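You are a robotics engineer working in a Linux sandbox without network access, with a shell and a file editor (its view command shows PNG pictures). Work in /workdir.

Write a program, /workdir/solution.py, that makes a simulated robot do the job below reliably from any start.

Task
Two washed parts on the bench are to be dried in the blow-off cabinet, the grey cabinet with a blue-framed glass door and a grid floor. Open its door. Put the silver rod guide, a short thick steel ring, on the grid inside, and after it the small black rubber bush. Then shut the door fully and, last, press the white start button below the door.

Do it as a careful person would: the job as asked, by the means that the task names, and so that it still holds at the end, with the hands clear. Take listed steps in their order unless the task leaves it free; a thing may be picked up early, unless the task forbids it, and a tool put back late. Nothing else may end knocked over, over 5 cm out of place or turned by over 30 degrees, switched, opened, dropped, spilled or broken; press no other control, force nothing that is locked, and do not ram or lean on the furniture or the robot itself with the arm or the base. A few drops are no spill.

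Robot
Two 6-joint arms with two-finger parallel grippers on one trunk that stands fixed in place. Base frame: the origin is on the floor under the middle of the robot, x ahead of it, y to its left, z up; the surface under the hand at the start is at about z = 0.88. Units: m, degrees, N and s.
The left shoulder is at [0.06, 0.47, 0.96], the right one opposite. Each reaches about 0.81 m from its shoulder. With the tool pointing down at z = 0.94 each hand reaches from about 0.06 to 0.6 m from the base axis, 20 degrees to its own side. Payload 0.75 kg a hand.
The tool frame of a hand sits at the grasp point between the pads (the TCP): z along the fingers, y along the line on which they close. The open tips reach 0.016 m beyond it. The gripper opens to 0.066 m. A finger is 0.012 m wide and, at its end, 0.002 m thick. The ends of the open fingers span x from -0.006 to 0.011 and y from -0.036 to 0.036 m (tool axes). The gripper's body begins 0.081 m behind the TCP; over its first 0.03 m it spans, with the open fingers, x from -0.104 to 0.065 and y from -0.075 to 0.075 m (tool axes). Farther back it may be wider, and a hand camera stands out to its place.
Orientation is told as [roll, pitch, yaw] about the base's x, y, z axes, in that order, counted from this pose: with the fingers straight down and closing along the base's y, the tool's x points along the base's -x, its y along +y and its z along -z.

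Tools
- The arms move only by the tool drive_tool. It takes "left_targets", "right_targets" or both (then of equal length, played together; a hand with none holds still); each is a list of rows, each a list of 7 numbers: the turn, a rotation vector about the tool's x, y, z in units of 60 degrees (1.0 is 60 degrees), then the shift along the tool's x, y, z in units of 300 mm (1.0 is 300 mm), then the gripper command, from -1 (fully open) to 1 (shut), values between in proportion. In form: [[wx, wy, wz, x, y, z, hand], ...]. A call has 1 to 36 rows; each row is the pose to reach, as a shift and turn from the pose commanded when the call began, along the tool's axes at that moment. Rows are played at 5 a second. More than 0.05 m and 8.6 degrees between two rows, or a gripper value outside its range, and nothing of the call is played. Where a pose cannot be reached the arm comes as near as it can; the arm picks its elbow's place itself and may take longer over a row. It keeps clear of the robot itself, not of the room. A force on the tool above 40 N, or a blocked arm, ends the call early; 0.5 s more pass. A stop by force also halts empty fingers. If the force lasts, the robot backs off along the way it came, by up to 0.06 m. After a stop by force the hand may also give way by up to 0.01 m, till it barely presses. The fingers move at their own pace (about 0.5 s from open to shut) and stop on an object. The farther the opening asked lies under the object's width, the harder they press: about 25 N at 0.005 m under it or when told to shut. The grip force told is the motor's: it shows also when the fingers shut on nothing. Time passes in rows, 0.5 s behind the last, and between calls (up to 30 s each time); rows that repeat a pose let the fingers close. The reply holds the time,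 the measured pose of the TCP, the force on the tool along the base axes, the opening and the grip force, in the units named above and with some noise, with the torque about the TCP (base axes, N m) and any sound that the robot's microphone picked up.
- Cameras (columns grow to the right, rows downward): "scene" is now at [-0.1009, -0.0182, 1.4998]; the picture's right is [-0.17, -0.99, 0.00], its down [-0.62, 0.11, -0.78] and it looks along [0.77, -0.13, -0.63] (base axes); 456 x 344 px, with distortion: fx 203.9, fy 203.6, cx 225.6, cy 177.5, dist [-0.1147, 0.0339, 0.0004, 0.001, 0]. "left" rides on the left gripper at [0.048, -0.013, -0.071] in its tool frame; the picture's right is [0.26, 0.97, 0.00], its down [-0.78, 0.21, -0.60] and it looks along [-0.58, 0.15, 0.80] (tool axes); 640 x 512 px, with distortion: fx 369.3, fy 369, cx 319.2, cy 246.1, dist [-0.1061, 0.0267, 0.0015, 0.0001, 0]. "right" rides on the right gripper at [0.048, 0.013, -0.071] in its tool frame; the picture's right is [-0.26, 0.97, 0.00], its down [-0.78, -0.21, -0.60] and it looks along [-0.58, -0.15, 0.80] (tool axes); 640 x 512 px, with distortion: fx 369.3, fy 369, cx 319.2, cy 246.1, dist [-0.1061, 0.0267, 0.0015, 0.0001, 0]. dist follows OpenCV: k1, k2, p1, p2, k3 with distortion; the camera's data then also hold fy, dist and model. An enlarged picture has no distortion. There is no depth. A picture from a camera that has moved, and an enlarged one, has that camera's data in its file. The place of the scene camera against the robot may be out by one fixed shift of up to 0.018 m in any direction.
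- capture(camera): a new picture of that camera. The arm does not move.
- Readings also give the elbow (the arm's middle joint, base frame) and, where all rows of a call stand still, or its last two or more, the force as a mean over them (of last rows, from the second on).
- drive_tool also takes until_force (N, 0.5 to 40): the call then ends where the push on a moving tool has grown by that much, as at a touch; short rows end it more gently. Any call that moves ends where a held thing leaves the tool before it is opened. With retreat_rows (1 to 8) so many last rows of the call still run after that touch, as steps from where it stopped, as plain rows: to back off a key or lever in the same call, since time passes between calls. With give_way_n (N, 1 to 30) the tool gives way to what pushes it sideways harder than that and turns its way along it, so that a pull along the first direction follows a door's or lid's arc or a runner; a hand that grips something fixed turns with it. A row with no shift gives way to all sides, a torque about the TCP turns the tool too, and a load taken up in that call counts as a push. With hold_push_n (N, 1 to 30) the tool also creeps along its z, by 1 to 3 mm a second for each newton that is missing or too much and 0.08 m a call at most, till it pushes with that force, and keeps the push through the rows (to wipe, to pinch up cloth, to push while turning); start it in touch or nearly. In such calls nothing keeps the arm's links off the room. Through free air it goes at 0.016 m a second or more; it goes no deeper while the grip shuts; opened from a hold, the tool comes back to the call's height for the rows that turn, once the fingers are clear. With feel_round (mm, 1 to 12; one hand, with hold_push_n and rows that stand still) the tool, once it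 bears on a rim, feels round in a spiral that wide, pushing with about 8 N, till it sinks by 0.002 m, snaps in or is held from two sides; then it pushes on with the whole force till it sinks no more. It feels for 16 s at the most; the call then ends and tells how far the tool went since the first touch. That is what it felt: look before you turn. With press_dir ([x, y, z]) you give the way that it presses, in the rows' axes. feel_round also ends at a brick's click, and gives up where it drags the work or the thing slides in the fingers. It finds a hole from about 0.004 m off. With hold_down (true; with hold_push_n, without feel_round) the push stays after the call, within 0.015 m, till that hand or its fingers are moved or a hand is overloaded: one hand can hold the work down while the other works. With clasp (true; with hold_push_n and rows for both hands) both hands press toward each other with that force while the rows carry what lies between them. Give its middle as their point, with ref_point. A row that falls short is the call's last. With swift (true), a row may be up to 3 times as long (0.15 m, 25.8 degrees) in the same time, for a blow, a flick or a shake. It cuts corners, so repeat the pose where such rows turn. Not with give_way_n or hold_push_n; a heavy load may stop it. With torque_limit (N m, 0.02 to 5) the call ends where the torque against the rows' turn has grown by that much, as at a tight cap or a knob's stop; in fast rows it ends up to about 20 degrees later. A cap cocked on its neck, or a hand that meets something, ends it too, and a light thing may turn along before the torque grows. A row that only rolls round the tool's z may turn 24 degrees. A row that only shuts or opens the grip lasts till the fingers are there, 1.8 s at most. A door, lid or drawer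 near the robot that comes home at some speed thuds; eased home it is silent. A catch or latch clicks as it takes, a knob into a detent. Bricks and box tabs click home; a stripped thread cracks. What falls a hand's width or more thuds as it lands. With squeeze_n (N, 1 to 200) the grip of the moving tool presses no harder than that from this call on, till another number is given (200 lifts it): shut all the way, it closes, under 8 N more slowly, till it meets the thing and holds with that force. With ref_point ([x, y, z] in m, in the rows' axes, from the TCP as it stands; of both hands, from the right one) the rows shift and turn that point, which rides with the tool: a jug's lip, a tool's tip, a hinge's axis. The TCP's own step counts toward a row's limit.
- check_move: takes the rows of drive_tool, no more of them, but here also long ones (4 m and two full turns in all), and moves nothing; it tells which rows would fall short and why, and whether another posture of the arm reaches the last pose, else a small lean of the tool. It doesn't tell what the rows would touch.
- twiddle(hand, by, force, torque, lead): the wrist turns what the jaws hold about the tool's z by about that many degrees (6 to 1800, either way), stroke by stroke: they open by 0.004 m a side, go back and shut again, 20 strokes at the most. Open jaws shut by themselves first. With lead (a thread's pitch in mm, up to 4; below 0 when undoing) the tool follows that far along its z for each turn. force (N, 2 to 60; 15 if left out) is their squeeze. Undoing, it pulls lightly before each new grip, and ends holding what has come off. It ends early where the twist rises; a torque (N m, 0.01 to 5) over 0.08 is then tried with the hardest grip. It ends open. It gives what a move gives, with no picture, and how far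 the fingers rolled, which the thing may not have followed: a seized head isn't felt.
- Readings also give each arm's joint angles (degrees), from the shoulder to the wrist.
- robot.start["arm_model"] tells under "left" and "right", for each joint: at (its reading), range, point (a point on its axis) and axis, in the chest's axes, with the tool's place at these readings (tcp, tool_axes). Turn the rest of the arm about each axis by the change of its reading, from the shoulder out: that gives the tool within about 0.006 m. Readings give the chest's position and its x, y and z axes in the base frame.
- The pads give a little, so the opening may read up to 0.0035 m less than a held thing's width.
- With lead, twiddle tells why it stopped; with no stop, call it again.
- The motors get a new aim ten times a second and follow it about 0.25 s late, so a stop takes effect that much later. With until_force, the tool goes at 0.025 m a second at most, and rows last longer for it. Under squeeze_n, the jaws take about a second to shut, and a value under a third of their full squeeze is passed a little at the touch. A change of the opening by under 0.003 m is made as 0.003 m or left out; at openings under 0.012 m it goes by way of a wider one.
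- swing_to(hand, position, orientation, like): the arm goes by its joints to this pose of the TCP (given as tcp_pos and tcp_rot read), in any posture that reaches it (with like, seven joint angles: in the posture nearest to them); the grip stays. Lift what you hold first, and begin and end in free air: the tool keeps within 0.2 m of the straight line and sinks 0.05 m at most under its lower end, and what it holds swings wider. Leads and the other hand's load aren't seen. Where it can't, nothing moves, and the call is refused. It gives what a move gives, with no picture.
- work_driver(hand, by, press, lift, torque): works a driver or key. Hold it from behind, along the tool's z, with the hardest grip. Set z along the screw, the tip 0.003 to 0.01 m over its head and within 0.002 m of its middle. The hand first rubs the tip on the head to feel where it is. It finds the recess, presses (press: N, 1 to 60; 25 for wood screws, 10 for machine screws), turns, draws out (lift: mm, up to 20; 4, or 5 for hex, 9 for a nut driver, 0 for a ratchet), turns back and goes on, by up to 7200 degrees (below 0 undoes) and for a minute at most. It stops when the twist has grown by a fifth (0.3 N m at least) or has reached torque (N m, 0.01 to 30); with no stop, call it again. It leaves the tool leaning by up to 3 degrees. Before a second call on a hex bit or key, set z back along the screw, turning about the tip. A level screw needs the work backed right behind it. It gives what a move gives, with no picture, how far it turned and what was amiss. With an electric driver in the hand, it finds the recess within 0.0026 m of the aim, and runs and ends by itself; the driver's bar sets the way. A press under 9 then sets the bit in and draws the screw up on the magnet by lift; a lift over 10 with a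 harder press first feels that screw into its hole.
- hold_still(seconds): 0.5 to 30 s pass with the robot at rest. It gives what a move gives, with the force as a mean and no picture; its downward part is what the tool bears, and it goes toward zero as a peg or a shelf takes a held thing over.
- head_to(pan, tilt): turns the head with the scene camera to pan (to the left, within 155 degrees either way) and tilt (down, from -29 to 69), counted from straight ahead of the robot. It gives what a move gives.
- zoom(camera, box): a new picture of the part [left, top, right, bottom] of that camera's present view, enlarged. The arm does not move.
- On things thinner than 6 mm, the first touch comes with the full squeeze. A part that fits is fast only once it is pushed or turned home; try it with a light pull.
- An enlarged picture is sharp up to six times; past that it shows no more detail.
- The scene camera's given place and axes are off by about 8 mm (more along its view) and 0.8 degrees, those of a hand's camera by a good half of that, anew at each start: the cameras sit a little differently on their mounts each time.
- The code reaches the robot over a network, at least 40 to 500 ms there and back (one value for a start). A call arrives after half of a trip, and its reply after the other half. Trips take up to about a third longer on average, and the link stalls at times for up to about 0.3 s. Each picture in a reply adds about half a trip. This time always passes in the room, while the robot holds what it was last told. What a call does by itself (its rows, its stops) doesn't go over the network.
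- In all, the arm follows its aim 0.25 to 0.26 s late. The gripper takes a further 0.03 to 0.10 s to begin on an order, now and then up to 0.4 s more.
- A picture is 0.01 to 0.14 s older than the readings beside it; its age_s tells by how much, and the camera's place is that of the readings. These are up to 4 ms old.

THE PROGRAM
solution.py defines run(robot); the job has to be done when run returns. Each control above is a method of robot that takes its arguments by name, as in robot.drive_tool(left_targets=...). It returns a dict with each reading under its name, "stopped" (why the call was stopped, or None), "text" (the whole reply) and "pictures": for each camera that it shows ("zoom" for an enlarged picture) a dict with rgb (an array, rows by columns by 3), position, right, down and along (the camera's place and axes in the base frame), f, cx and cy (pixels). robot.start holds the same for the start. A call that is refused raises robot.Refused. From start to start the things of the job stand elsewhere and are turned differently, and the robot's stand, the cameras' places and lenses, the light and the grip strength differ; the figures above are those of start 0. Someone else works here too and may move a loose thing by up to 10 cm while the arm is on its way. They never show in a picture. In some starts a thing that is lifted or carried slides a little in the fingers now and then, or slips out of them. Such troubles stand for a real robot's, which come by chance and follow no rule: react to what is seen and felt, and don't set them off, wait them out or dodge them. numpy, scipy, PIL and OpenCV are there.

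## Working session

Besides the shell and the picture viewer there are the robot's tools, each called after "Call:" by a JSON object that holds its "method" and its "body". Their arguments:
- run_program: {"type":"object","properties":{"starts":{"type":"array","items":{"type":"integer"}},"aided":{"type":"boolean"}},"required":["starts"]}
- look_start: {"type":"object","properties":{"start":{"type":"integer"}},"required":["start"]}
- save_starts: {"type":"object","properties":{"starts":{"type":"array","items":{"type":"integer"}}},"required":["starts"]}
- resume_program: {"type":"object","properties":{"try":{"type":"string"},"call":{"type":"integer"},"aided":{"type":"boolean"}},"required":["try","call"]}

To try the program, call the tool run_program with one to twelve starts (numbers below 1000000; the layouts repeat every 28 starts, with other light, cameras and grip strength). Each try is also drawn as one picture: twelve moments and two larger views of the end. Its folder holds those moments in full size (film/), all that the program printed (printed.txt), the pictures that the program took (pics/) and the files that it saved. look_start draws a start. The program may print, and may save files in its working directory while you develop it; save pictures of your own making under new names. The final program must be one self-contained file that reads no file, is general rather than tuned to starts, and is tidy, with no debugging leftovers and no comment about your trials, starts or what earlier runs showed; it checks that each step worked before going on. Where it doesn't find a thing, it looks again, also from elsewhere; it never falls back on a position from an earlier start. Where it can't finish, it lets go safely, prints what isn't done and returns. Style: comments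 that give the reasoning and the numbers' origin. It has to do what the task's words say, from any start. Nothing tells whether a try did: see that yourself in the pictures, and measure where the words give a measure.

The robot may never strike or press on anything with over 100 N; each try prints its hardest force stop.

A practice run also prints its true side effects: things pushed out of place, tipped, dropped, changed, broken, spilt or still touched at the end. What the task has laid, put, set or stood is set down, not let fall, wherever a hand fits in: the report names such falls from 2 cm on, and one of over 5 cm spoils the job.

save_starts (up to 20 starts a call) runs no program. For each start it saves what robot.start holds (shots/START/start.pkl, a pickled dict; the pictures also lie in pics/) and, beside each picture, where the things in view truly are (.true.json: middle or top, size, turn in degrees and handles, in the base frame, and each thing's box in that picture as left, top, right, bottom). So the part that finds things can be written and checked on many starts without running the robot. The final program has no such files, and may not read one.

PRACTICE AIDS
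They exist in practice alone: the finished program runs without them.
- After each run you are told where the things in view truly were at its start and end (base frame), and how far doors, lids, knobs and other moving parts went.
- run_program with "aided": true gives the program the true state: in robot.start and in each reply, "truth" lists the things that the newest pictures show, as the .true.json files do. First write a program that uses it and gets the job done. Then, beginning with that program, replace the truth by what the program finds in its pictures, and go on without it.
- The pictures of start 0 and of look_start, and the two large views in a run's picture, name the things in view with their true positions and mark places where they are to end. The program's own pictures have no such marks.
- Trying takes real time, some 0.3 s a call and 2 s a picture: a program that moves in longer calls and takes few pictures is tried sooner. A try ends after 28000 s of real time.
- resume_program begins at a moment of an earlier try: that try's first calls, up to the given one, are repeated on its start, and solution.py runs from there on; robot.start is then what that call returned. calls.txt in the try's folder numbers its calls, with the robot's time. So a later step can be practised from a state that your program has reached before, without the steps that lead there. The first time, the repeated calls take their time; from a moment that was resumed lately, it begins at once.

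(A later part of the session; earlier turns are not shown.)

```bash
cd /workdir/dev && wc -l p*.py wrap.py && cat p1_head.py && cat p2_vision.py
```

```text
  110 p1_head.py
  402 p2_vision.py
  290 p3_arm.py
  516 p4_job.py
   23 p5_run.py
   61 wrap.py
 1402 total
"""Dry the rod guide and the rubber bush in the blow-off cabinet.

The right hand pulls the door ajar by its handle and pushes it wide open, then sets the two parts
on the grid. The left hand swings the door most of the way back, the right hand presses it home
and presses START.

The arms' readings are a centimetre and some degrees off, so every aim is taken by eye: outline
models of the cabinet, the parts and the robot's own fingers are fitted to the edges in the
pictures. Lengths are in metres and angles in degrees throughout.
"""
import itertools

import cv2
import numpy as np
from scipy.ndimage import map_coordinates
from scipy.optimize import least_squares
from scipy.spatial.transform import Rotation

# The cabinet, measured in enlarged pictures. Its frame has the origin on the floor under the
# hinge, x into the cabinet (the shut door's face is x = 0), y to the left and z up.
BENCH_Z = 0.88
BENCH_EDGE_X = -0.165
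GRID_Z = 1.012
DOOR = ((0.0, 0.015), (-0.418, 0.002), (1.004, 1.320))      # x, y and z ranges
WINDOW = ((-0.373, -0.043), (1.049, 1.275))                 # y and z ranges
# Corners (y, z) of the blue plate with the buttons, less its two labels and its display.
PANEL = [(-0.308, 0.8875), (-0.2755, 0.8875), (-0.2755, 0.8955), (-0.2305, 0.8955),
         (-0.2305, 0.8875), (-0.1855, 0.8875), (-0.1855, 0.8955), (-0.1405, 0.8955),
         (-0.1405, 0.8875), (-0.108, 0.8875), (-0.108, 0.9925), (-0.141, 0.9925),
         (-0.141, 0.947), (-0.275, 0.947), (-0.275, 0.9925), (-0.308, 0.9925)]
BEZELS = [(-0.163, 0.915), (-0.253, 0.915)]                 # 30 mm rings round START and STOP
HANDLE = np.array([-0.038, -0.396, 1.162])                  # middle of the upright 12 mm bar
START_BUTTON = np.array([-0.013, -0.163, 0.915])            # middle of its 22 mm face
LAMPS = np.array([[-0.008, -0.123, 0.969], [-0.008, -0.293, 0.977]])    # amber and green
DISPLAY = np.array([-0.005, -0.208, 0.969])

# Outline of an open finger as the hand camera sees it, in tool axes: along its upper edge to the
# tip, across the tip and back along the pad. Triangulated from the two mirror-image fingers.
FINGER = np.array([[0.0123, 0.0422, -0.0057], [0.0077, 0.0331, 0.0162],
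                   [-0.0025, 0.0330, 0.0160], [-0.0210, 0.0377, -0.0397]])
TIP = np.array([0.0026, 0.0, 0.016])     # middle between the fingertips, in tool axes
FULL_OPENING = 0.066


class Failed(Exception):
    """A step could not be done; the text says what was seen or felt."""


# ---------------------------------------------------------------------------------- poses

def frame(position=(0, 0, 0), axes=np.eye(3)):
    pose = np.eye(4)
    pose[:3, :3], pose[:3, 3] = axes, position
    return pose


def turn(axis, *angles):
    return Rotation.from_euler(axis, angles if len(angles) > 1 else angles[0],
                               degrees=True).as_matrix()


def rotvec(vector):
    return Rotation.from_rotvec(vector, degrees=True).as_matrix()


def rotvec_of(axes):
    return Rotation.from_matrix(axes).as_rotvec(degrees=True)


def apply(pose, points):
    return np.asarray(points, float) @ pose[:3, :3].T + pose[:3, 3]


def unit(vectors):
    return vectors / np.maximum(np.linalg.norm(vectors, axis=-1, keepdims=True), 1e-12)


def shifted(pose, shift):
    return frame(pose[:3, 3] + shift, pose[:3, :3])


def nudged(pose, error):
    """The pose moved by error[:3] and turned about its own origin by error[3:]."""
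    return frame(pose[:3, 3] + error[:3], rotvec(error[3:]) @ pose[:3, :3])


def difference(pose, other):
    """The error that nudges `other` onto `pose`."""
    return np.r_[pose[:3, 3] - other[:3, 3], rotvec_of(pose[:3, :3] @ other[:3, :3].T)]


def tool_axes(roll, pitch, yaw):
    return turn("xyz", roll, pitch, yaw) @ np.diag([-1.0, 1.0, -1.0])


def tip_pose(tip, tilt, yaw):
    """Tool pose with the fingertips at `tip`, leaning `tilt` from straight down toward `yaw`."""
    axes = tool_axes(0, -tilt, yaw)
    return frame(np.asarray(tip) - axes @ TIP, axes)


def backed(pose, distance):
    return shifted(pose, -distance * pose[:3, 2])


def swung(cabinet, angle):
    """Frame of the door when it stands open by `angle`."""
    return cabinet @ frame(axes=turn("z", -angle))


# --------------------------------------------------------------------------------- vision

class View:
    """A picture with its lens and the pose of its camera (x right, y down, z along)."""

    def __init__(self, picture):
        self.rgb = np.asarray(picture["rgb"], np.float32)
        axes = np.column_stack([picture["right"], picture["down"], picture["along"]])
        self.pose = frame(picture["position"], Rotation.from_matrix(axes).as_matrix())
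        self.focal = np.array([picture["f"], picture.get("fy", picture["f"])], float)
        self.centre = np.array([picture["cx"], picture["cy"]], float)
        self.distortion = np.array(picture.get("dist", np.zeros(5)), float)
        self.size = np.array(self.rgb.shape[1::-1])
        self.hidden = np.zeros(self.rgb.shape[:2], bool)

    def project(self, points, pose=None):
        pose = self.pose if pose is None else pose
        local = (np.asarray(points, float) - pose[:3, 3]) @ pose[:3, :3]
        # Points behind the camera are thrown far outside the picture.
        x, y = np.moveaxis(np.where(local[..., 2:] > 0.01, local[..., :2], 1.0)
                           / np.maximum(local[..., 2:], 0.01), -1, 0)
        k1, k2, p1, p2, k3 = self.distortion
        r2 = np.minimum(x * x + y * y, 3.0)
        radial = 1 + r2 * (k1 + r2 * (k2 + r2 * k3))
        return np.stack([x * radial + 2 * p1 * x * y + p2 * (r2 + 2 * x * x),
                         y * radial + 2 * p2 * x * y + p1 * (r2 + 2 * y * y)],
                        -1) * self.focal + self.centre

    def normals(self, points, along, outward, pose=None):
        """Pixels of edge points and the unit normals there that point out of the thing."""
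        pixels = self.project(points, pose)
        tangent = self.project(points + 0.001 * along, pose) - pixels
        normal = unit(tangent[..., ::-1] * [1, -1])
        side = ((self.project(points + 0.001 * outward, pose) - pixels) * normal).sum(-1)
        return pixels, normal * np.where(side < 0, -1, 1)[..., None]

    def pixels_per_metre(self, point):
        return self.focal[0] / max((point - self.pose[:3, 3]) @ self.pose[:3, 2], 0.02)

    def masked(self, image):
        return np.where(self.hidden, np.nan, image)

    def blueness(self):
        """About 0.35 on the blue paint and under 0.12 on grey, however bright the light is."""
        rgb = cv2.GaussianBlur(self.rgb, (0, 0), 0.8)
        return self.masked((rgb[..., 2] - rgb[..., :2].mean(-1)) / (rgb.sum(-1) + 30))

    def log_brightness(self, blur=1.0):
        return self.masked(np.log(cv2.GaussianBlur(self.rgb.max(-1), (0, 0), blur) + 15))


def sample(image, pixels):
    """The image's values at these pixels; NaN outside it."""
    return map_coordinates(image, [pixels[..., 1], pixels[..., 0]], order=1, cval=np.nan)


def contrast(image, pixels, normals, gap):
    """How much the image falls from `gap` pixels inside each edge point to as far outside."""
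    return np.nan_to_num(sample(image, pixels - gap * normals)
                         - sample(image, pixels + gap * normals))


def fit_edges(image, outline, start, spread, reaches, least_step):
    """Adjust the parameters of outline(x) -> (pixels, normals) till it lies on the image's edges.

    `spread` tells how far each parameter may be from zero, `reaches` how many pixels to search
    in each round. Returns the parameters and which points found an edge within 1.5 pixels.
    """
    x, spread = np.array(start, float), np.array(spread, float)
    for reach in reaches:
        pixels, normals = outline(x)
        offsets = np.arange(-reach, reach + 0.1, 0.25)
        steps = contrast(image, pixels[:, None] + offsets[:, None] * normals[:, None],
                         normals[:, None], 1.5)
        # Of two like edges the nearer one is the likelier.
        best = (steps * (1 - 0.5 * (offsets / (reach + 1)) ** 2)).argmax(1)
        found = steps[np.arange(len(best)), best] > least_step
        edges = pixels + offsets[best, None] * normals

        def misses(x):
            return ((outline(x)[0] - edges) * normals).sum(1)

        # Far out, misses count little, so that strays cannot pull the fit away.
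        scale = max(1.0, reach / 5)

        def residuals(x):
            miss = misses(x)[found] / scale
            return np.r_[miss / (1 + miss ** 2) ** 0.3, x / spread]

        x = least_squares(residuals, x, x_scale=spread, max_nfev=12).x
    return x, found & (np.abs(misses(x)) < 1.5)


def plate_edges(corners, front, back, spacing):
    """Points round a plate's face, its thickness, and the directions along and out of it.

    The corners (y, z) run so that the plate lies on their left; round a hole they run backward.
    """
    corners = np.array([[front, y, z] for y, z in corners])
    rows = []
    for corner, side in zip(corners, np.roll(corners, -1, 0) - corners):
        count = max(1, round(np.linalg.norm(side) / spacing))
        rows += [(corner + (k + 0.5) / count * side, [back - front, 0, 0], unit(side),
                  np.cross(unit(side), [1, 0, 0])) for k in range(count)]
    return np.array(rows).transpose(1, 0, 2)


def rectangle(y, z):
    return [(y[0], z[0]), (y[1], z[0]), (y[1], z[1]), (y[0], z[1])]


def circle(radius, count):
    angles = np.linspace(0, 2 * np.pi, count, endpoint=False)
    return radius * np.column_stack([np.cos(angles), np.sin(angles)])


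DOOR_EDGES = np.hstack([plate_edges(rectangle(*DOOR[1:]), *DOOR[0], 0.012),
                        plate_edges(rectangle(*WINDOW)[::-1], *DOOR[0], 0.012)])
PANEL_EDGES = np.hstack([plate_edges(PANEL, -0.003, -0.003, 0.007)] + [
    plate_edges(middle + circle(0.015, 16)[::-1], -0.006, -0.006, 0.007) for middle in BEZELS])


def blue_outline(view, plates, camera=None):
    """Borders of blue plates, given as (edges, frame), as (pixels, normals) in the view."""
    points, depth, along, outward = np.concatenate(
        [edges @ pose[:3, :3].T + np.eye(4)[0, :, None, None] * pose[:3, 3]
         for edges, pose in plates], 1)
    front, normals = view.normals(points, along, outward, camera)
    back = view.project(points + depth, camera)
    # A plate is blue on its sides too, so the border is its front or its back edge,
    # whichever stands out farther.
    return np.where((((back - front) * normals).sum(1) > 0)[:, None], back, front), normals


def cabinet_outline(view, cabinet, angle, camera=None):
    return blue_outline(view, [(DOOR_EDGES, swung(cabinet, angle)), (PANEL_EDGES, cabinet)],
                        camera)


def blue_support(blue, outline, gap):
    """Share of an outline that has blue inside and none outside (a step of 0.15 counts fully)."""
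    return np.clip(contrast(blue, *outline, gap) / 0.15, -1, 1).mean()


def search_cabinet(view):
    """Rough pose of the shut cabinet anywhere within the arms' reach, and its support."""
    blue = view.blueness()
    poses = [frame([x, y, 0], turn("z", yaw))
             for x in np.arange(0.30, 0.70, 0.02) for y in np.arange(-0.2, 0.5, 0.015)
             for yaw in (-16, -8, 0, 8, 16)]
    # Frame bars are 45 mm wide; looking 15 mm to each side bridges the grid's steps.
    scores = [blue_support(blue, blue_outline(view, [(DOOR_EDGES[:, ::4], pose)]),
                           0.015 * view.pixels_per_metre(apply(pose, HANDLE))) for pose in poses]
    return poses[np.argmax(scores)], max(scores)


def fit_cabinet(view, cabinet):
    """Fit the shut cabinet. Returns its pose, the camera's true pose and the share that fits.

    The cabinet stands level on a bench of known height, so what the picture says against that
    is put down to the camera's height and lean.
    """
    def unpack(x):
        return nudged(cabinet, np.r_[x[:2], 0, 0, 0, x[2]]), \
            nudged(view.pose, np.r_[0, 0, x[3:], 0])

    def outline(x):
        pose, camera = unpack(x)
        return cabinet_outline(view, pose, 0, camera)

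    reach = 0.025 * view.pixels_per_metre(apply(cabinet, HANDLE))
    x, fits = fit_edges(view.blueness(), outline, np.zeros(6), [0.05, 0.05, 8, 0.015, 1, 1],
                        (reach, reach, reach / 2, reach / 4, 2, 2), 0.07)
    return *unpack(x), fits.mean()


def fit_door(view, cabinet, angles):
    """Which of these angles the door stands at, refined, and the share of its outline that fits."""
    blue = view.blueness()
    gap = max(2.0, 0.006 * view.pixels_per_metre(apply(cabinet, HANDLE)))
    rough = max(angles, key=lambda angle: blue_support(
        blue, blue_outline(view, [(DOOR_EDGES, swung(cabinet, angle))]), gap))
    # The camera's pose may yield a little; the fixed panel and the hinge side hold it in place.
    x, fits = fit_edges(
        blue, lambda x: cabinet_outline(view, cabinet, rough + x[0], nudged(view.pose, x[1:])),
        np.zeros(7), [5, 0.002, 0.002, 0.002, 0.15, 0.15, 0.15], (2 * gap, gap, 2, 2), 0.07)
    return rough + x[0], fits[:DOOR_EDGES.shape[1]].mean()


def best_shift(image, pixels, normals, reach, step, gap):
    """Score and shift (in pixels) at which an outline has the most contrast across it."""
    shifts = np.mgrid[-reach:reach + 1:step, -reach:reach + 1:step].reshape(2, -1).T
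    scores = np.clip(contrast(image, pixels + shifts[:, None], normals, gap), -1, 1).sum(1)
    return scores.max(), shifts[scores.argmax()]


def fit_camera(view, cabinet, angle, angle_spread):
    """True pose of a hand camera and the door's angle from the blue edges.

    Also returns how many of the outline's points fit, and how many are in the picture.
    """
    def outline(x):
        return cabinet_outline(view, cabinet, angle + x[6], nudged(view.pose, x[:6]))

    # The hand may be 6 degrees off, which is 40 pixels: too far for edges to find each other.
    # So the outline is first slid over the picture, at several ranges.
    blue = view.blueness()
    tries = []
    for depth in (-0.02, -0.01, 0, 0.01, 0.02):
        ahead = depth * view.pose[:3, 2]
        pixels, normals = outline(np.r_[ahead, 0, 0, 0, 0])
        near = np.all((pixels > -64) & (pixels < view.size + 64), 1)
        score, shift = best_shift(blue / 0.15, pixels[near], normals[near], 64, 4, 6)
        right, down = np.degrees(shift / view.focal)
        tries.append((score, (*ahead, *view.pose[:3, :3] @ [down, -right, 0], 0)))
    fitted = [fit_edges(blue, outline, start, [0.012] * 3 + [3] * 3 + [angle_spread],
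                        (24, 16, 10, 6, 3, 3), 0.06) for _, start in sorted(tries)[-3:]]
    x, fits = max(fitted, key=lambda fit: fit[1].sum())
    in_view = np.isfinite(sample(blue, outline(x)[0])).sum()
    return nudged(view.pose, x[:6]), angle + x[6], int(fits.sum()), in_view


def fit_mount(view):
    """True pose of a hand camera in its tool frame, from the outline of the open fingers.

    view.pose is the nominal pose in the tool frame. Also returns the share that fits.
    """
    points, along, outward = [], [], []
    for corners in (FINGER, FINGER * [1, -1, 1]):
        for a, b, count, out in zip(corners, corners[1:], (14, 6, 14),
                                    ([1, 0, 0], [0, 0, 1], [-1, 0, 0])):
            points += [a + share * (b - a) for share in np.linspace(0.15, 0.85, count)]
            along += [unit(b - a)] * count
            outward += [out] * count
    edges = np.array(points), np.array(along), np.array(outward)

    def outline(x):
        return view.normals(*edges, nudged(view.pose, x))

    # The mount is up to 12 mm off each way; try them all roughly before fitting.
    darkness = -view.log_brightness()
    tries = []
    for depth in np.arange(-0.012, 0.0121, 0.003):
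        ahead = depth * view.pose[:3, 2]
        score, shift = best_shift(darkness, *outline(np.r_[ahead, 0, 0, 0]), 60, 3, 4)
        aside = view.pose[:3, :2] @ shift / view.pixels_per_metre(TIP - ahead)
        tries.append((score, tuple(ahead - aside)))
    x, fits = fit_edges(darkness, outline, [*max(tries)[1], 0, 0, 0],
                        [0.003] * 3 + [0.35] * 3, (8, 5, 3), 0.2)
    return nudged(view.pose, x), fits.mean()


class Part:
    """A round part with a brass-lined bore, given by its profile [(radius, height), ...]."""

    def __init__(self, name, profile, bore, tip_height, shades, handicap):
        self.name, self.profile, self.bore = name, np.array(profile), bore
        self.tip_height = tip_height    # where the fingertips hold it, above its foot
        self.shades = shades            # least and most of its brightness over its floor's
        self.handicap = handicap        # taken off its score when it is matched as fallen
        self.radius, self.height = self.profile.max(0)

    def standing(self, spot):
        """Its frame (origin in its middle, z along its axis) when it stands upright on a spot."""
        return frame(spot + [0, 0, self.height / 2])

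    def points(self):
        """Points round its rims, in its own frame."""
        return np.array([[x, y, z - self.height / 2] for radius, z in self.profile[[0, 1, -2, -1]]
                         for x, y in circle(radius, 8)])

    def fallen(self, spot):
        """Its frames upside down and on its side, where it leans on the rims of its two ends."""
        (r0, z0), (r1, z1) = self.profile[1], self.profile[-2]
        lean = np.arctan2(r0 - r1, z1 - z0)
        middle = r0 * np.cos(lean) - (self.height / 2 - z0) * np.sin(lean)
        return [self.standing(spot) @ frame(axes=turn("x", 180))] + [
            frame(spot + [0, 0, middle], turn("yz", 90 + np.degrees(lean), yaw))
            for yaw in range(0, 360, 15)]

    def edges(self, eye):
        """Its edges as seen from `eye`, in its own frame: points, tangents, outward directions."""
        eye = eye + [0, 0, self.height / 2]
        bearing = np.arctan2(eye[1], eye[0])
        angles = bearing + np.radians(np.arange(0, 360, 12))
        radial = np.column_stack([np.cos(angles), np.sin(angles), 0 * angles])
        up = np.array([0.0, 0.0, 1.0])
        rims = [*self.profile, *itertools.product(self.bore, (0, self.height))]
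        rows = [(radius * out + z * up, np.cross(up, out), out)
                for radius, z in rims for out in radial]
        for (radius, bottom), (_, top) in zip(self.profile, self.profile[1:]):
            graze = np.arccos(min(1.0, radius / max(np.hypot(*eye[:2]), 1e-6)))
            for angle in (bearing - graze, bearing + graze):
                out = np.array([np.cos(angle), np.sin(angle), 0])
                rows += [(radius * out + z * up, up, out)
                         for z in np.arange(bottom + 0.002, top - 0.002, 0.002)]
        points, along, outward = np.array(rows).transpose(1, 0, 2)
        # An edge is hidden where the sight line to it passes through the part.
        steps = np.arange(0.0005, 0.04, 0.001)[:, None]
        sight = points[:, None] + steps * unit(eye - points)[:, None]
        girth = np.interp(sight[..., 2], self.profile[:, 1], self.profile[:, 0], 0, 0)
        seen = (np.hypot(sight[..., 0], sight[..., 1]) > girth - 1e-4).all(1)
        return points[seen] - [0, 0, self.height / 2], along[seen], outward[seen]

    def edges_at(self, pose, view):
        points, along, outward = self.edges(apply(np.linalg.inv(pose), view.pose[:3, 3]))
        return apply(pose, points), along @ pose[:3, :3].T, outward @ pose[:3, :3].T


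# Profiles fitted to close-ups. The guide is held by its boss, the fingertips 5 mm clear of its
# flange; the bush is held low on its waist, so that its upper lip lies over the pads.
# Black rubber has about a third of its floor's brightness, steel more than half. So any outline
# on a black patch tells much, while among the many outlines of a fallen guide one fits by chance.
GUIDE = Part("rod guide", [(0.0205, 0), (0.0205, 0.0077), (0.0195, 0.0087), (0.0144, 0.0087),
                           (0.0144, 0.021), (0.0134, 0.022)], bore=(0.0061, 0.0074),
             tip_height=0.0135, shades=(0.46, np.inf), handicap=0.15)
BUSH = Part("rubber bush", [(0.0148, 0), (0.016, 0.003), (0.0144, 0.006), (0.0144, 0.024),
                            (0.016, 0.027), (0.0148, 0.030)], bore=(0.0047, 0.008),
            tip_height=0.011, shades=(0, 0.52), handicap=0.0)


def edge_field(view, point):
    """Edge direction at each pixel as (cos 2a, sin 2a), weighted from 0 (none) to 1 (clear).

    Polished steel mirrors the bench, so its edges are faint and of either sign: only their
    direction is used, and anything well above the picture's grain counts as an edge.
    """
    blur = max(0.8, 0.0005 * view.pixels_per_metre(point))     # half a millimetre at the point
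    smooth = cv2.GaussianBlur(view.rgb, (0, 0), blur)
    gx, gy = cv2.Sobel(smooth, -1, 1, 0) / 8, cv2.Sobel(smooth, -1, 0, 1) / 8
    power = (gx * gx + gy * gy).sum(-1)
    floor = max(12 * np.percentile(power, 30), (2.0 / blur) ** 2)
    return [view.masked(cv2.GaussianBlur(term.sum(-1) / (power + floor), (0, 0), 0.6 * blur))
            for term in (gx * gx - gy * gy, 2 * gx * gy)]


def edge_support(field, view, edges, slides):
    """How well the field follows these edges (1 at best), for each of these shifts of them."""
    nx, ny = view.normals(*edges)[1].T
    wanted = np.column_stack([nx * nx - ny * ny, 2 * nx * ny])
    # With the outline's prevailing direction taken out, plain stripes like the grid's score low.
    bias = wanted.mean(0)
    weights = (wanted - bias) / (1 - bias @ bias) / len(wanted)
    scores = []
    for batch in np.array_split(slides, len(slides) // 2000 + 1):
        pixels = view.project(edges[0] + batch[:, None])
        scores.append(sum(np.nan_to_num(sample(field[k], pixels)) @ weights[:, k] for k in (0, 1)))
    return np.concatenate(scores)


def shade(view, brightness, middles):
    """Brightness of a part's body over that of its surroundings, for each of these places."""
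    ring = circle(1, 12) @ view.pose[:3, :2].T
    inner, outer = (np.median(np.nan_to_num(
        sample(brightness, view.project(middles[:, None] + radius * ring)), nan=4.5), 1)
        for radius in (0.011, 0.028))
    return np.exp(inner - outer)


def search_part(view, part, spot, room, fallen):
    """Score and pose of the best match within 0.15 m of `spot` on the level floor there."""
    field, brightness = edge_field(view, spot), view.log_brightness()
    margin = 0.04 * view.pixels_per_metre(spot)
    # The part looks alike within a 60 mm tile, so one outline is slid over each tile.
    slides = np.mgrid[-0.03:0.03:0.0015, -0.03:0.03:0.0015, 0:1].reshape(3, -1).T
    best = (0.0, None)
    for tile in spot + np.mgrid[-0.12:0.13:0.06, -0.12:0.13:0.06, 0:1].reshape(3, -1).T:
        pixel = view.project(tile)
        if np.any(pixel < -margin) or np.any(pixel > view.size + margin):
            continue
        # Only places count that have the part's shade, a floor under them and nothing in the way.
        middles = tile + slides + [0, 0, part.height / 2]
        shades = shade(view, brightness, middles)
        likely = slides[(part.shades[0] < shades) & (shades < part.shades[1])
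                        & (np.abs(room.distances(middles) - 0.014) < 0.006)]
        if not len(likely):
            continue
        for pose in part.fallen(tile) if fallen else [part.standing(tile)]:
            scores = edge_support(field, view, part.edges_at(pose, view), likely)
            if scores.max() > best[0]:
                best = (scores.max(), shifted(pose, likely[scores.argmax()]))
    return best[0] - fallen * part.handicap, best[1]


def track_part(view, part, pose, reach):
    """Score and pose of the best match within `reach` of `pose` in any direction.

    Along the sight line only the part's size tells where it is, so the steps are longer there.
    """
    field = edge_field(view, pose[:3, 3])
    along = unit(pose[:3, 3] - view.pose[:3, 3])
    right = unit(np.cross(view.pose[:3, 1], along))
    axes = np.array([right, np.cross(along, right), 2.5 * along])
    for radius, step in ((reach, 0.0015), (0.005, 0.0005)):
        count = int(radius / step)
        slides = step * (np.indices([2 * count + 1] * 3).reshape(3, -1).T - count) @ axes
        slides = slides[np.linalg.norm(slides, axis=1) <= radius]
        scores = edge_support(field, view, part.edges_at(pose, view), slides)
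        pose = shifted(pose, slides[scores.argmax()])
    return scores.max(), pose
```

```bash
cd /workdir/dev && cat p3_arm.py
```

```text
# ------------------------------------------------------------------------------- the arms

def shell(x, y, z, step=0.0125):
    """Points over the faces of a box."""
    axes = [np.linspace(a, b, int(np.ceil((b - a) / step)) + 1) for a, b in (x, y, z)]
    points = np.array(list(itertools.product(*axes)))
    return points[((points == points.min(0)) | (points == points.max(0))).any(1)]


def finger_points(opening):
    """Edges of the two fingers, which grow from 10 x 2 mm at the tip to 65 x 42 mm at the root."""
    return np.array([[x, side * (opening / 2 + y), TIP[2] - back]
                     for back in np.linspace(0, 0.097, 9) for side in (-1, 1)
                     for x in (-0.0025 - 0.33 * back, 0.0077 + 0.24 * back)
                     for y in (0, 0.002 + 0.41 * back)])


# The gripper's body with its rails, the camera on its +x side and the bracket on its -x side.
HAND_POINTS = np.vstack([shell((-0.035, 0.045), (-0.075, 0.075), (-0.111, -0.081), 0.02),
                         shell((0.04, 0.065), (0.0, 0.026), (-0.09, -0.066), 0.02),
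                         shell((-0.104, -0.04), (-0.025, 0.025), (-0.135, -0.088), 0.02)])
LINK_RADIUS = 0.04
HEAD_POST = np.array([-0.21, 0.0])


class Room:
    """What the arms must keep clear of, as boxes (frame, x, y and z ranges).

    The floor that the hand is working on is left out by sinking it 30 mm.
    """

    def __init__(self, cabinet, angle, parts=(), floor=None):
        base, door = np.eye(4), swung(cabinet, angle)
        bench, grid = (z - 0.03 * (z == floor) for z in (BENCH_Z, GRID_Z))
        boxes = [
            (cabinet, (BENCH_EDGE_X, 0.6), (-1.5, 0.06), (0.8, bench)),
            (cabinet, (0, 0.34), DOOR[1], (0.8, grid)),                     # plinth and grid
            (cabinet, (-0.013, 0), (-0.27, -0.15), (0.9, 0.93)),            # buttons
            (cabinet, (0.015, 0.34), (-0.418, -0.398), DOOR[2]),            # side walls
            (cabinet, (0.015, 0.34), (-0.018, 0.002), DOOR[2]),
            (cabinet, (0.015, 0.34), DOOR[1], (1.30, 1.32)),                # roof
            (cabinet, (0.14, 0.34), DOOR[1], (1.25, 1.30)),                 # nozzle bar
            (door, *DOOR),
            (door, (-0.044, 0), (-0.402, -0.39), (1.105, 1.22)),            # handle
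            (cabinet, (-0.005, 0.5), (-1.3, -0.565), (0.8, 1.6)),           # drill, to the right
            (cabinet, (-0.046, 0), (-0.602, -0.584), (1.18, 1.35)),         # its handle
            (cabinet, (-0.014, 0), (-0.87, -0.745), (0.9, 0.93)),           # its buttons
            (cabinet, (-0.11, 0.5), (0.12, 1.2), (0.0, 0.95)),              # salt spray chamber
            (cabinet, (0.05, 0.5), (0.12, 0.45), (0.9, 1.08)),              # glassware on it
            (base, (-0.25, 0.16), (-0.62, 0.62), (0, 0.835)),               # own platform
            (base, HEAD_POST[0] + np.array([-0.03, 0.03]), (-0.03, 0.03), (0.8, 1.6)),
            (base, (-0.27, -0.08), (-0.1, 0.1), (1.45, 1.65))]              # own head
        boxes += [(pose, *np.outer([part.radius, part.radius, part.height / 2], [-1, 1]))
                  for part, pose in parts]
        self.cabinet = cabinet
        self.inverses = np.array([np.linalg.inv(box[0]) for box in boxes])
        self.ranges = np.array([box[1:] for box in boxes], float)

    def distances(self, points):
        """Distance of each point from the nearest box; negative inside one."""
        local = points @ self.inverses[:, :3, :3].transpose(0, 2, 1) + self.inverses[:, None, :3, 3]
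        out = np.maximum(self.ranges[:, None, :, 0] - local, local - self.ranges[:, None, :, 1])
        return (np.linalg.norm(np.maximum(out, 0), axis=2) + np.minimum(out.max(2), 0)).min(0)


class Arm:
    """One arm. Poses given to it are true poses; `error` nudges a read pose onto the true one."""

    def __init__(self, robot, side):
        self.robot, self.side = robot, side
        model = robot.start["arm_model"][side]
        points = np.array(model["point"])
        self.shoulder = points[1] + robot.start["chest position"]
        upper, fore, hand = points[3] - points[1], points[5] - points[3], model["tcp"] - points[5]
        self.upper, self.fore, self.hand = np.linalg.norm([upper, fore, hand], axis=1)
        # The shoulder reads zero with the upper arm this many degrees above level.
        self.upright = np.degrees(np.arcsin(upper[2] / self.upper)) + model["at"][1]
        self.limits = np.array(model["range"])[[0, 1, 3, 4, 5, 6]]
        self.error, self.clicks, self.adrift = np.zeros(6), 0, False
        self.take(robot.start)
        self.command, self.wanted_opening = self.read, FULL_OPENING
        self.load = np.zeros((0, 3))    # points of a held part, in tool axes
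        self.way = [self.command]       # the motors' aims since the hand last set out

    def take(self, reply):
        self.reply = reply
        self.read = frame(reply[f"{self.side}_tcp_pos"], tool_axes(*reply[f"{self.side}_tcp_rot"]))
        self.opening = reply[f"{self.side}_opening"]
        self.clicks += "click" in str(reply.get("heard"))

    @property
    def pose(self):
        return nudged(self.read, self.error)

    @property
    def tip(self):
        return apply(self.pose, TIP)

    def posture(self, pose):
        """Pan, rise of upper arm and forearm, and the three wrist angles; None if out of reach."""
        wrist = backed(pose, self.hand)[:3, 3] - self.shoulder
        span = np.linalg.norm(wrist)
        if not 0.1 < span < self.upper + self.fore:
            return None
        rise = np.arcsin(wrist[2] / span)
        at_shoulder, at_wrist = (np.arccos((a * a + span * span - b * b) / (2 * a * span))
                                 for a, b in ((self.upper, self.fore), (self.fore, self.upper)))
        pan, upper, fore = np.degrees([np.arctan2(wrist[1], wrist[0]), rise + at_shoulder,
                                       rise - at_wrist])
        m = turn("ZY", pan, -fore).T @ pose[:3, [2, 1, 0]] * [1, 1, -1]
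        return np.r_[pan, upper, fore, np.degrees([np.arctan2(m[1, 0], -m[2, 0]),
                     np.arccos(np.clip(m[0, 0], -1, 1)), np.arctan2(m[0, 1], m[0, 2])])]

    def links(self, posture):
        """Elbow, wrist and tool pose at this posture."""
        pan, upper, fore = posture[:3]
        forearm = turn("ZY", pan, -fore)
        elbow = self.shoulder + self.upper * turn("ZY", pan, -upper)[:, 0]
        wrist = elbow + self.fore * forearm[:, 0]
        axes = (forearm @ turn("XYX", *posture[3:]) * [1, 1, -1])[:, ::-1]
        return elbow, wrist, frame(wrist + self.hand * axes[:, 2], axes)

    def ease(self, posture):
        """Degrees to spare before a joint's end or a posture in which the arm steers badly."""
        if posture is None:
            return -90.0
        pan, upper, fore, roll, bend, twist = posture
        joints = np.array([pan, self.upright - upper, 90 - self.upright + upper - fore,
                           roll, bend, twist])
        off_axis = np.hypot(*(self.links(posture)[1] - self.shoulder)[:2])
        # Small moves need wide swings with the wrist or the elbow straight, with the wrist rolled
        # over, and near the pan axis.
        return min((joints - self.limits[:, 0]).min(), (self.limits[:, 1] - joints).min(),
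                   bend, (upper - fore - 15) / 1.5, 125 - abs(roll), 300 * (off_axis - 0.05))

    def clearance(self, room, posture, opening=None):
        """Least distance of the arm, its hand and its load from the room and from itself."""
        elbow, wrist, pose = self.links(posture)
        fingers = finger_points(self.opening if opening is None else opening)
        hand = apply(pose, np.vstack([HAND_POINTS, fingers, self.load]))
        links = np.vstack([np.linspace(elbow, wrist, 12),
                           np.linspace(wrist, backed(pose, 0.14)[:3, 3], 4)])
        own = np.vstack([np.linspace(self.shoulder - [0, 0, 0.12], self.shoulder, 5),
                         np.linspace(self.shoulder, elbow, 8)])
        radii = np.r_[[0.065] * 5, [LINK_RADIUS] * 8]
        return min(room.distances(hand).min(), room.distances(links).min() - LINK_RADIUS,
                   (np.linalg.norm(hand[:, None] - own, axis=2) - radii).min())

    def comfort(self, room, poses, opening):
        """The worst of these poses: 1 stands for 25 mm of clearance and 18 degrees of ease."""
        postures = [self.posture(pose) for pose in poses]
        ease = min(map(self.ease, postures)) / 18
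        if ease <= 0:
            return ease - 1
        return min(ease, *(self.clearance(room, q, opening) / 0.025 for q in postures))

    def play(self, poses):
        """Send these true poses as rows. Returns why the arm was stopped, or None."""
        grip = float(np.clip(1 - 2 * self.wanted_opening / FULL_OPENING, -1, 1))
        aims = [nudged(pose, -self.error) for pose in poses]
        for first in range(0, len(aims), 36):
            batch = aims[first:first + 36]
            steps = [np.linalg.inv(self.command) @ aim for aim in batch]
            rows = [np.r_[rotvec_of(step[:3, :3]) / 60, step[:3, 3] / 0.3, grip].tolist()
                    for step in steps]
            self.take(self.robot.drive_tool(**{f"{self.side}_targets": rows}))
            self.way += batch
            if self.reply["stopped"]:
                self.command, self.adrift = self.read, True
                return self.reply["stopped"]
            self.command = batch[-1]
        return None

    def regain_aim(self):
        """After a stop the motors' aim is known only to a centimetre; in free air, set it anew."""
        if self.adrift:
            angles = Rotation.from_matrix(self.command[:3, :3] @ tool_axes(0, 0, 0))
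            self.take(self.robot.swing_to(
                hand=self.side, position=self.command[:3, 3].tolist(),
                orientation=angles.as_euler("xyz", degrees=True).tolist(),
                like=list(self.reply[f"{self.side}_joint angles"])))
            self.adrift = False

    @property
    def aim(self):
        """The true pose that the motors are asked for."""
        return nudged(self.command, self.error)

    def move(self, *poses, speed=0.12, rest=1):
        """Go along straight lines through these poses, at 5 rows a second."""
        rows = [self.aim]
        for pose in poses:
            start = rows[-1]
            step = difference(pose, start)
            count = int(np.ceil(max(5 * np.linalg.norm(step[:3]) / speed,
                                    np.linalg.norm(step[3:]) / 6, 1)))
            rows += [nudged(start, step * (k + 1) / count) for k in range(count)]
        return self.play(rows[1:] + rows[-1:] * rest)

    def settle(self, pose, tolerance=0.002):
        """Move to the pose and make up for what friction leaves the arm short of it."""
        stopped = self.move(pose, speed=0.06)
        for _ in range(3):
            miss = pose[:3, 3] - self.pose[:3, 3]
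            if stopped or np.linalg.norm(miss) < tolerance:
                break
            # Friction holds the arm back by 12 mm at most; more would only press on something.
            lead = self.aim[:3, 3] + miss - pose[:3, 3]
            lead *= min(1.0, 0.012 / np.linalg.norm(lead))
            stopped = self.move(shifted(pose, lead), speed=0.06)
        return stopped

    def grip(self, opening):
        self.wanted_opening = opening
        self.play([self.aim] * 3)

    def sweep(self, postures):
        """Postures along straight lines in joint space, at most 30 mm and 6 degrees apart."""
        path = [postures[0]]
        for a, b in zip(postures, postures[1:]):
            probes = [self.links(q)[2] for q in np.linspace(a, b, 7)]
            steps = np.array([difference(*pair) for pair in zip(probes[1:], probes)])
            count = max(6 * np.linalg.norm(steps[:, :3], axis=1).max() / 0.03,
                        np.linalg.norm(steps[:, 3:], axis=1).max(), np.abs(b - a).max() / 8, 1)
            path += list(np.linspace(a, b, int(np.ceil(count)) + 1)[1:])
        return path

    def plan(self, room, goal, margin=0.025):
        """Shortest of a set of detours to the goal that keeps the margin, or else the widest."""
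        start = self.aim
        ends = [self.posture(start), self.posture(goal)]
        if ends[0] is None or ends[1] is None:
            raise Failed(f"the {self.side} hand cannot reach {goal[:3, 3].round(3)}")
        # A way that starts or ends close to something cannot keep more than that.
        margin = min(margin, *(self.clearance(room, end) - 0.002 for end in ends))

        def detours(pose, end, other):
            # Back off from this end, or take on the other end's shape before swinging round.
            vias = [self.posture(shifted(backed(pose, back), room.cabinet[:3, :3] @ [-out, 0, up]))
                    for back, out, up in itertools.product((0, 0.07), (0, 0.05, 0.1),
                                                           (-0.06, 0, 0.06, 0.13))]
            vias += [np.r_[pan, other[1:]] for pan in np.linspace(end[0], other[0], 4)[:3]]
            return [(via, self.links(via)[2][:3, 3]) for via in vias
                    if self.ease(via) > 5 and self.clearance(room, via) >= margin]

        def length(pair):
            corners = [start[:3, 3], pair[0][1], pair[1][1], goal[:3, 3]]
            return np.linalg.norm(np.diff(corners, axis=0), axis=1).sum()

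        def width(path, floor):
            least = np.inf
            for posture in path[len(path) // 2:] + path[:len(path) // 2]:
                least = min(least, self.clearance(room, posture))
                if least < floor:
                    break
            return least

        best = self.sweep(ends)
        widest = width(best, -np.inf)
        if widest < margin:
            pairs = itertools.product(detours(start, *ends), detours(goal, *ends[::-1]))
            for (leave, _), (arrive, _) in sorted(pairs, key=length):
                path = self.sweep([ends[0], leave, arrive, ends[1]])
                clear = width(path, widest)
                if clear > widest:
                    best, widest = path, clear
                if widest >= margin:
                    break
        if widest < min(margin, 0.008) - 0.002:
            raise Failed(f"no clear way for the {self.side} hand to {goal[:3, 3].round(3)}")
        return [self.links(posture)[2] for posture in best[1:]]

    def travel(self, room, goal):
        """Go to the goal through free air."""
        path, self.way = self.plan(room, goal), [self.command]
        stopped = self.play(path + [goal])
        if stopped:
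            raise Failed(f"the {self.side} arm was {stopped.split(';')[0]}")

    def retrace(self, room):
        """Go back the way the hand came, by 40 mm at least and until it is clear of the room."""
        way = [nudged(aim, self.error) for aim in self.way]
        apart = np.array([np.linalg.norm(pose[:3, 3] - self.pose[:3, 3]) for pose in way])
        here = np.flatnonzero(apart < apart.min() + 0.005)[0]
        clear = next((k for k in range(here, 0, -1) if apart[k] > 0.04
                      and self.comfort(room, [way[k]], self.opening) > 0.8), 0)
        self.move(*way[clear:here + 1][::-1], speed=0.06)
        self.way = self.way[:clear + 1]
```

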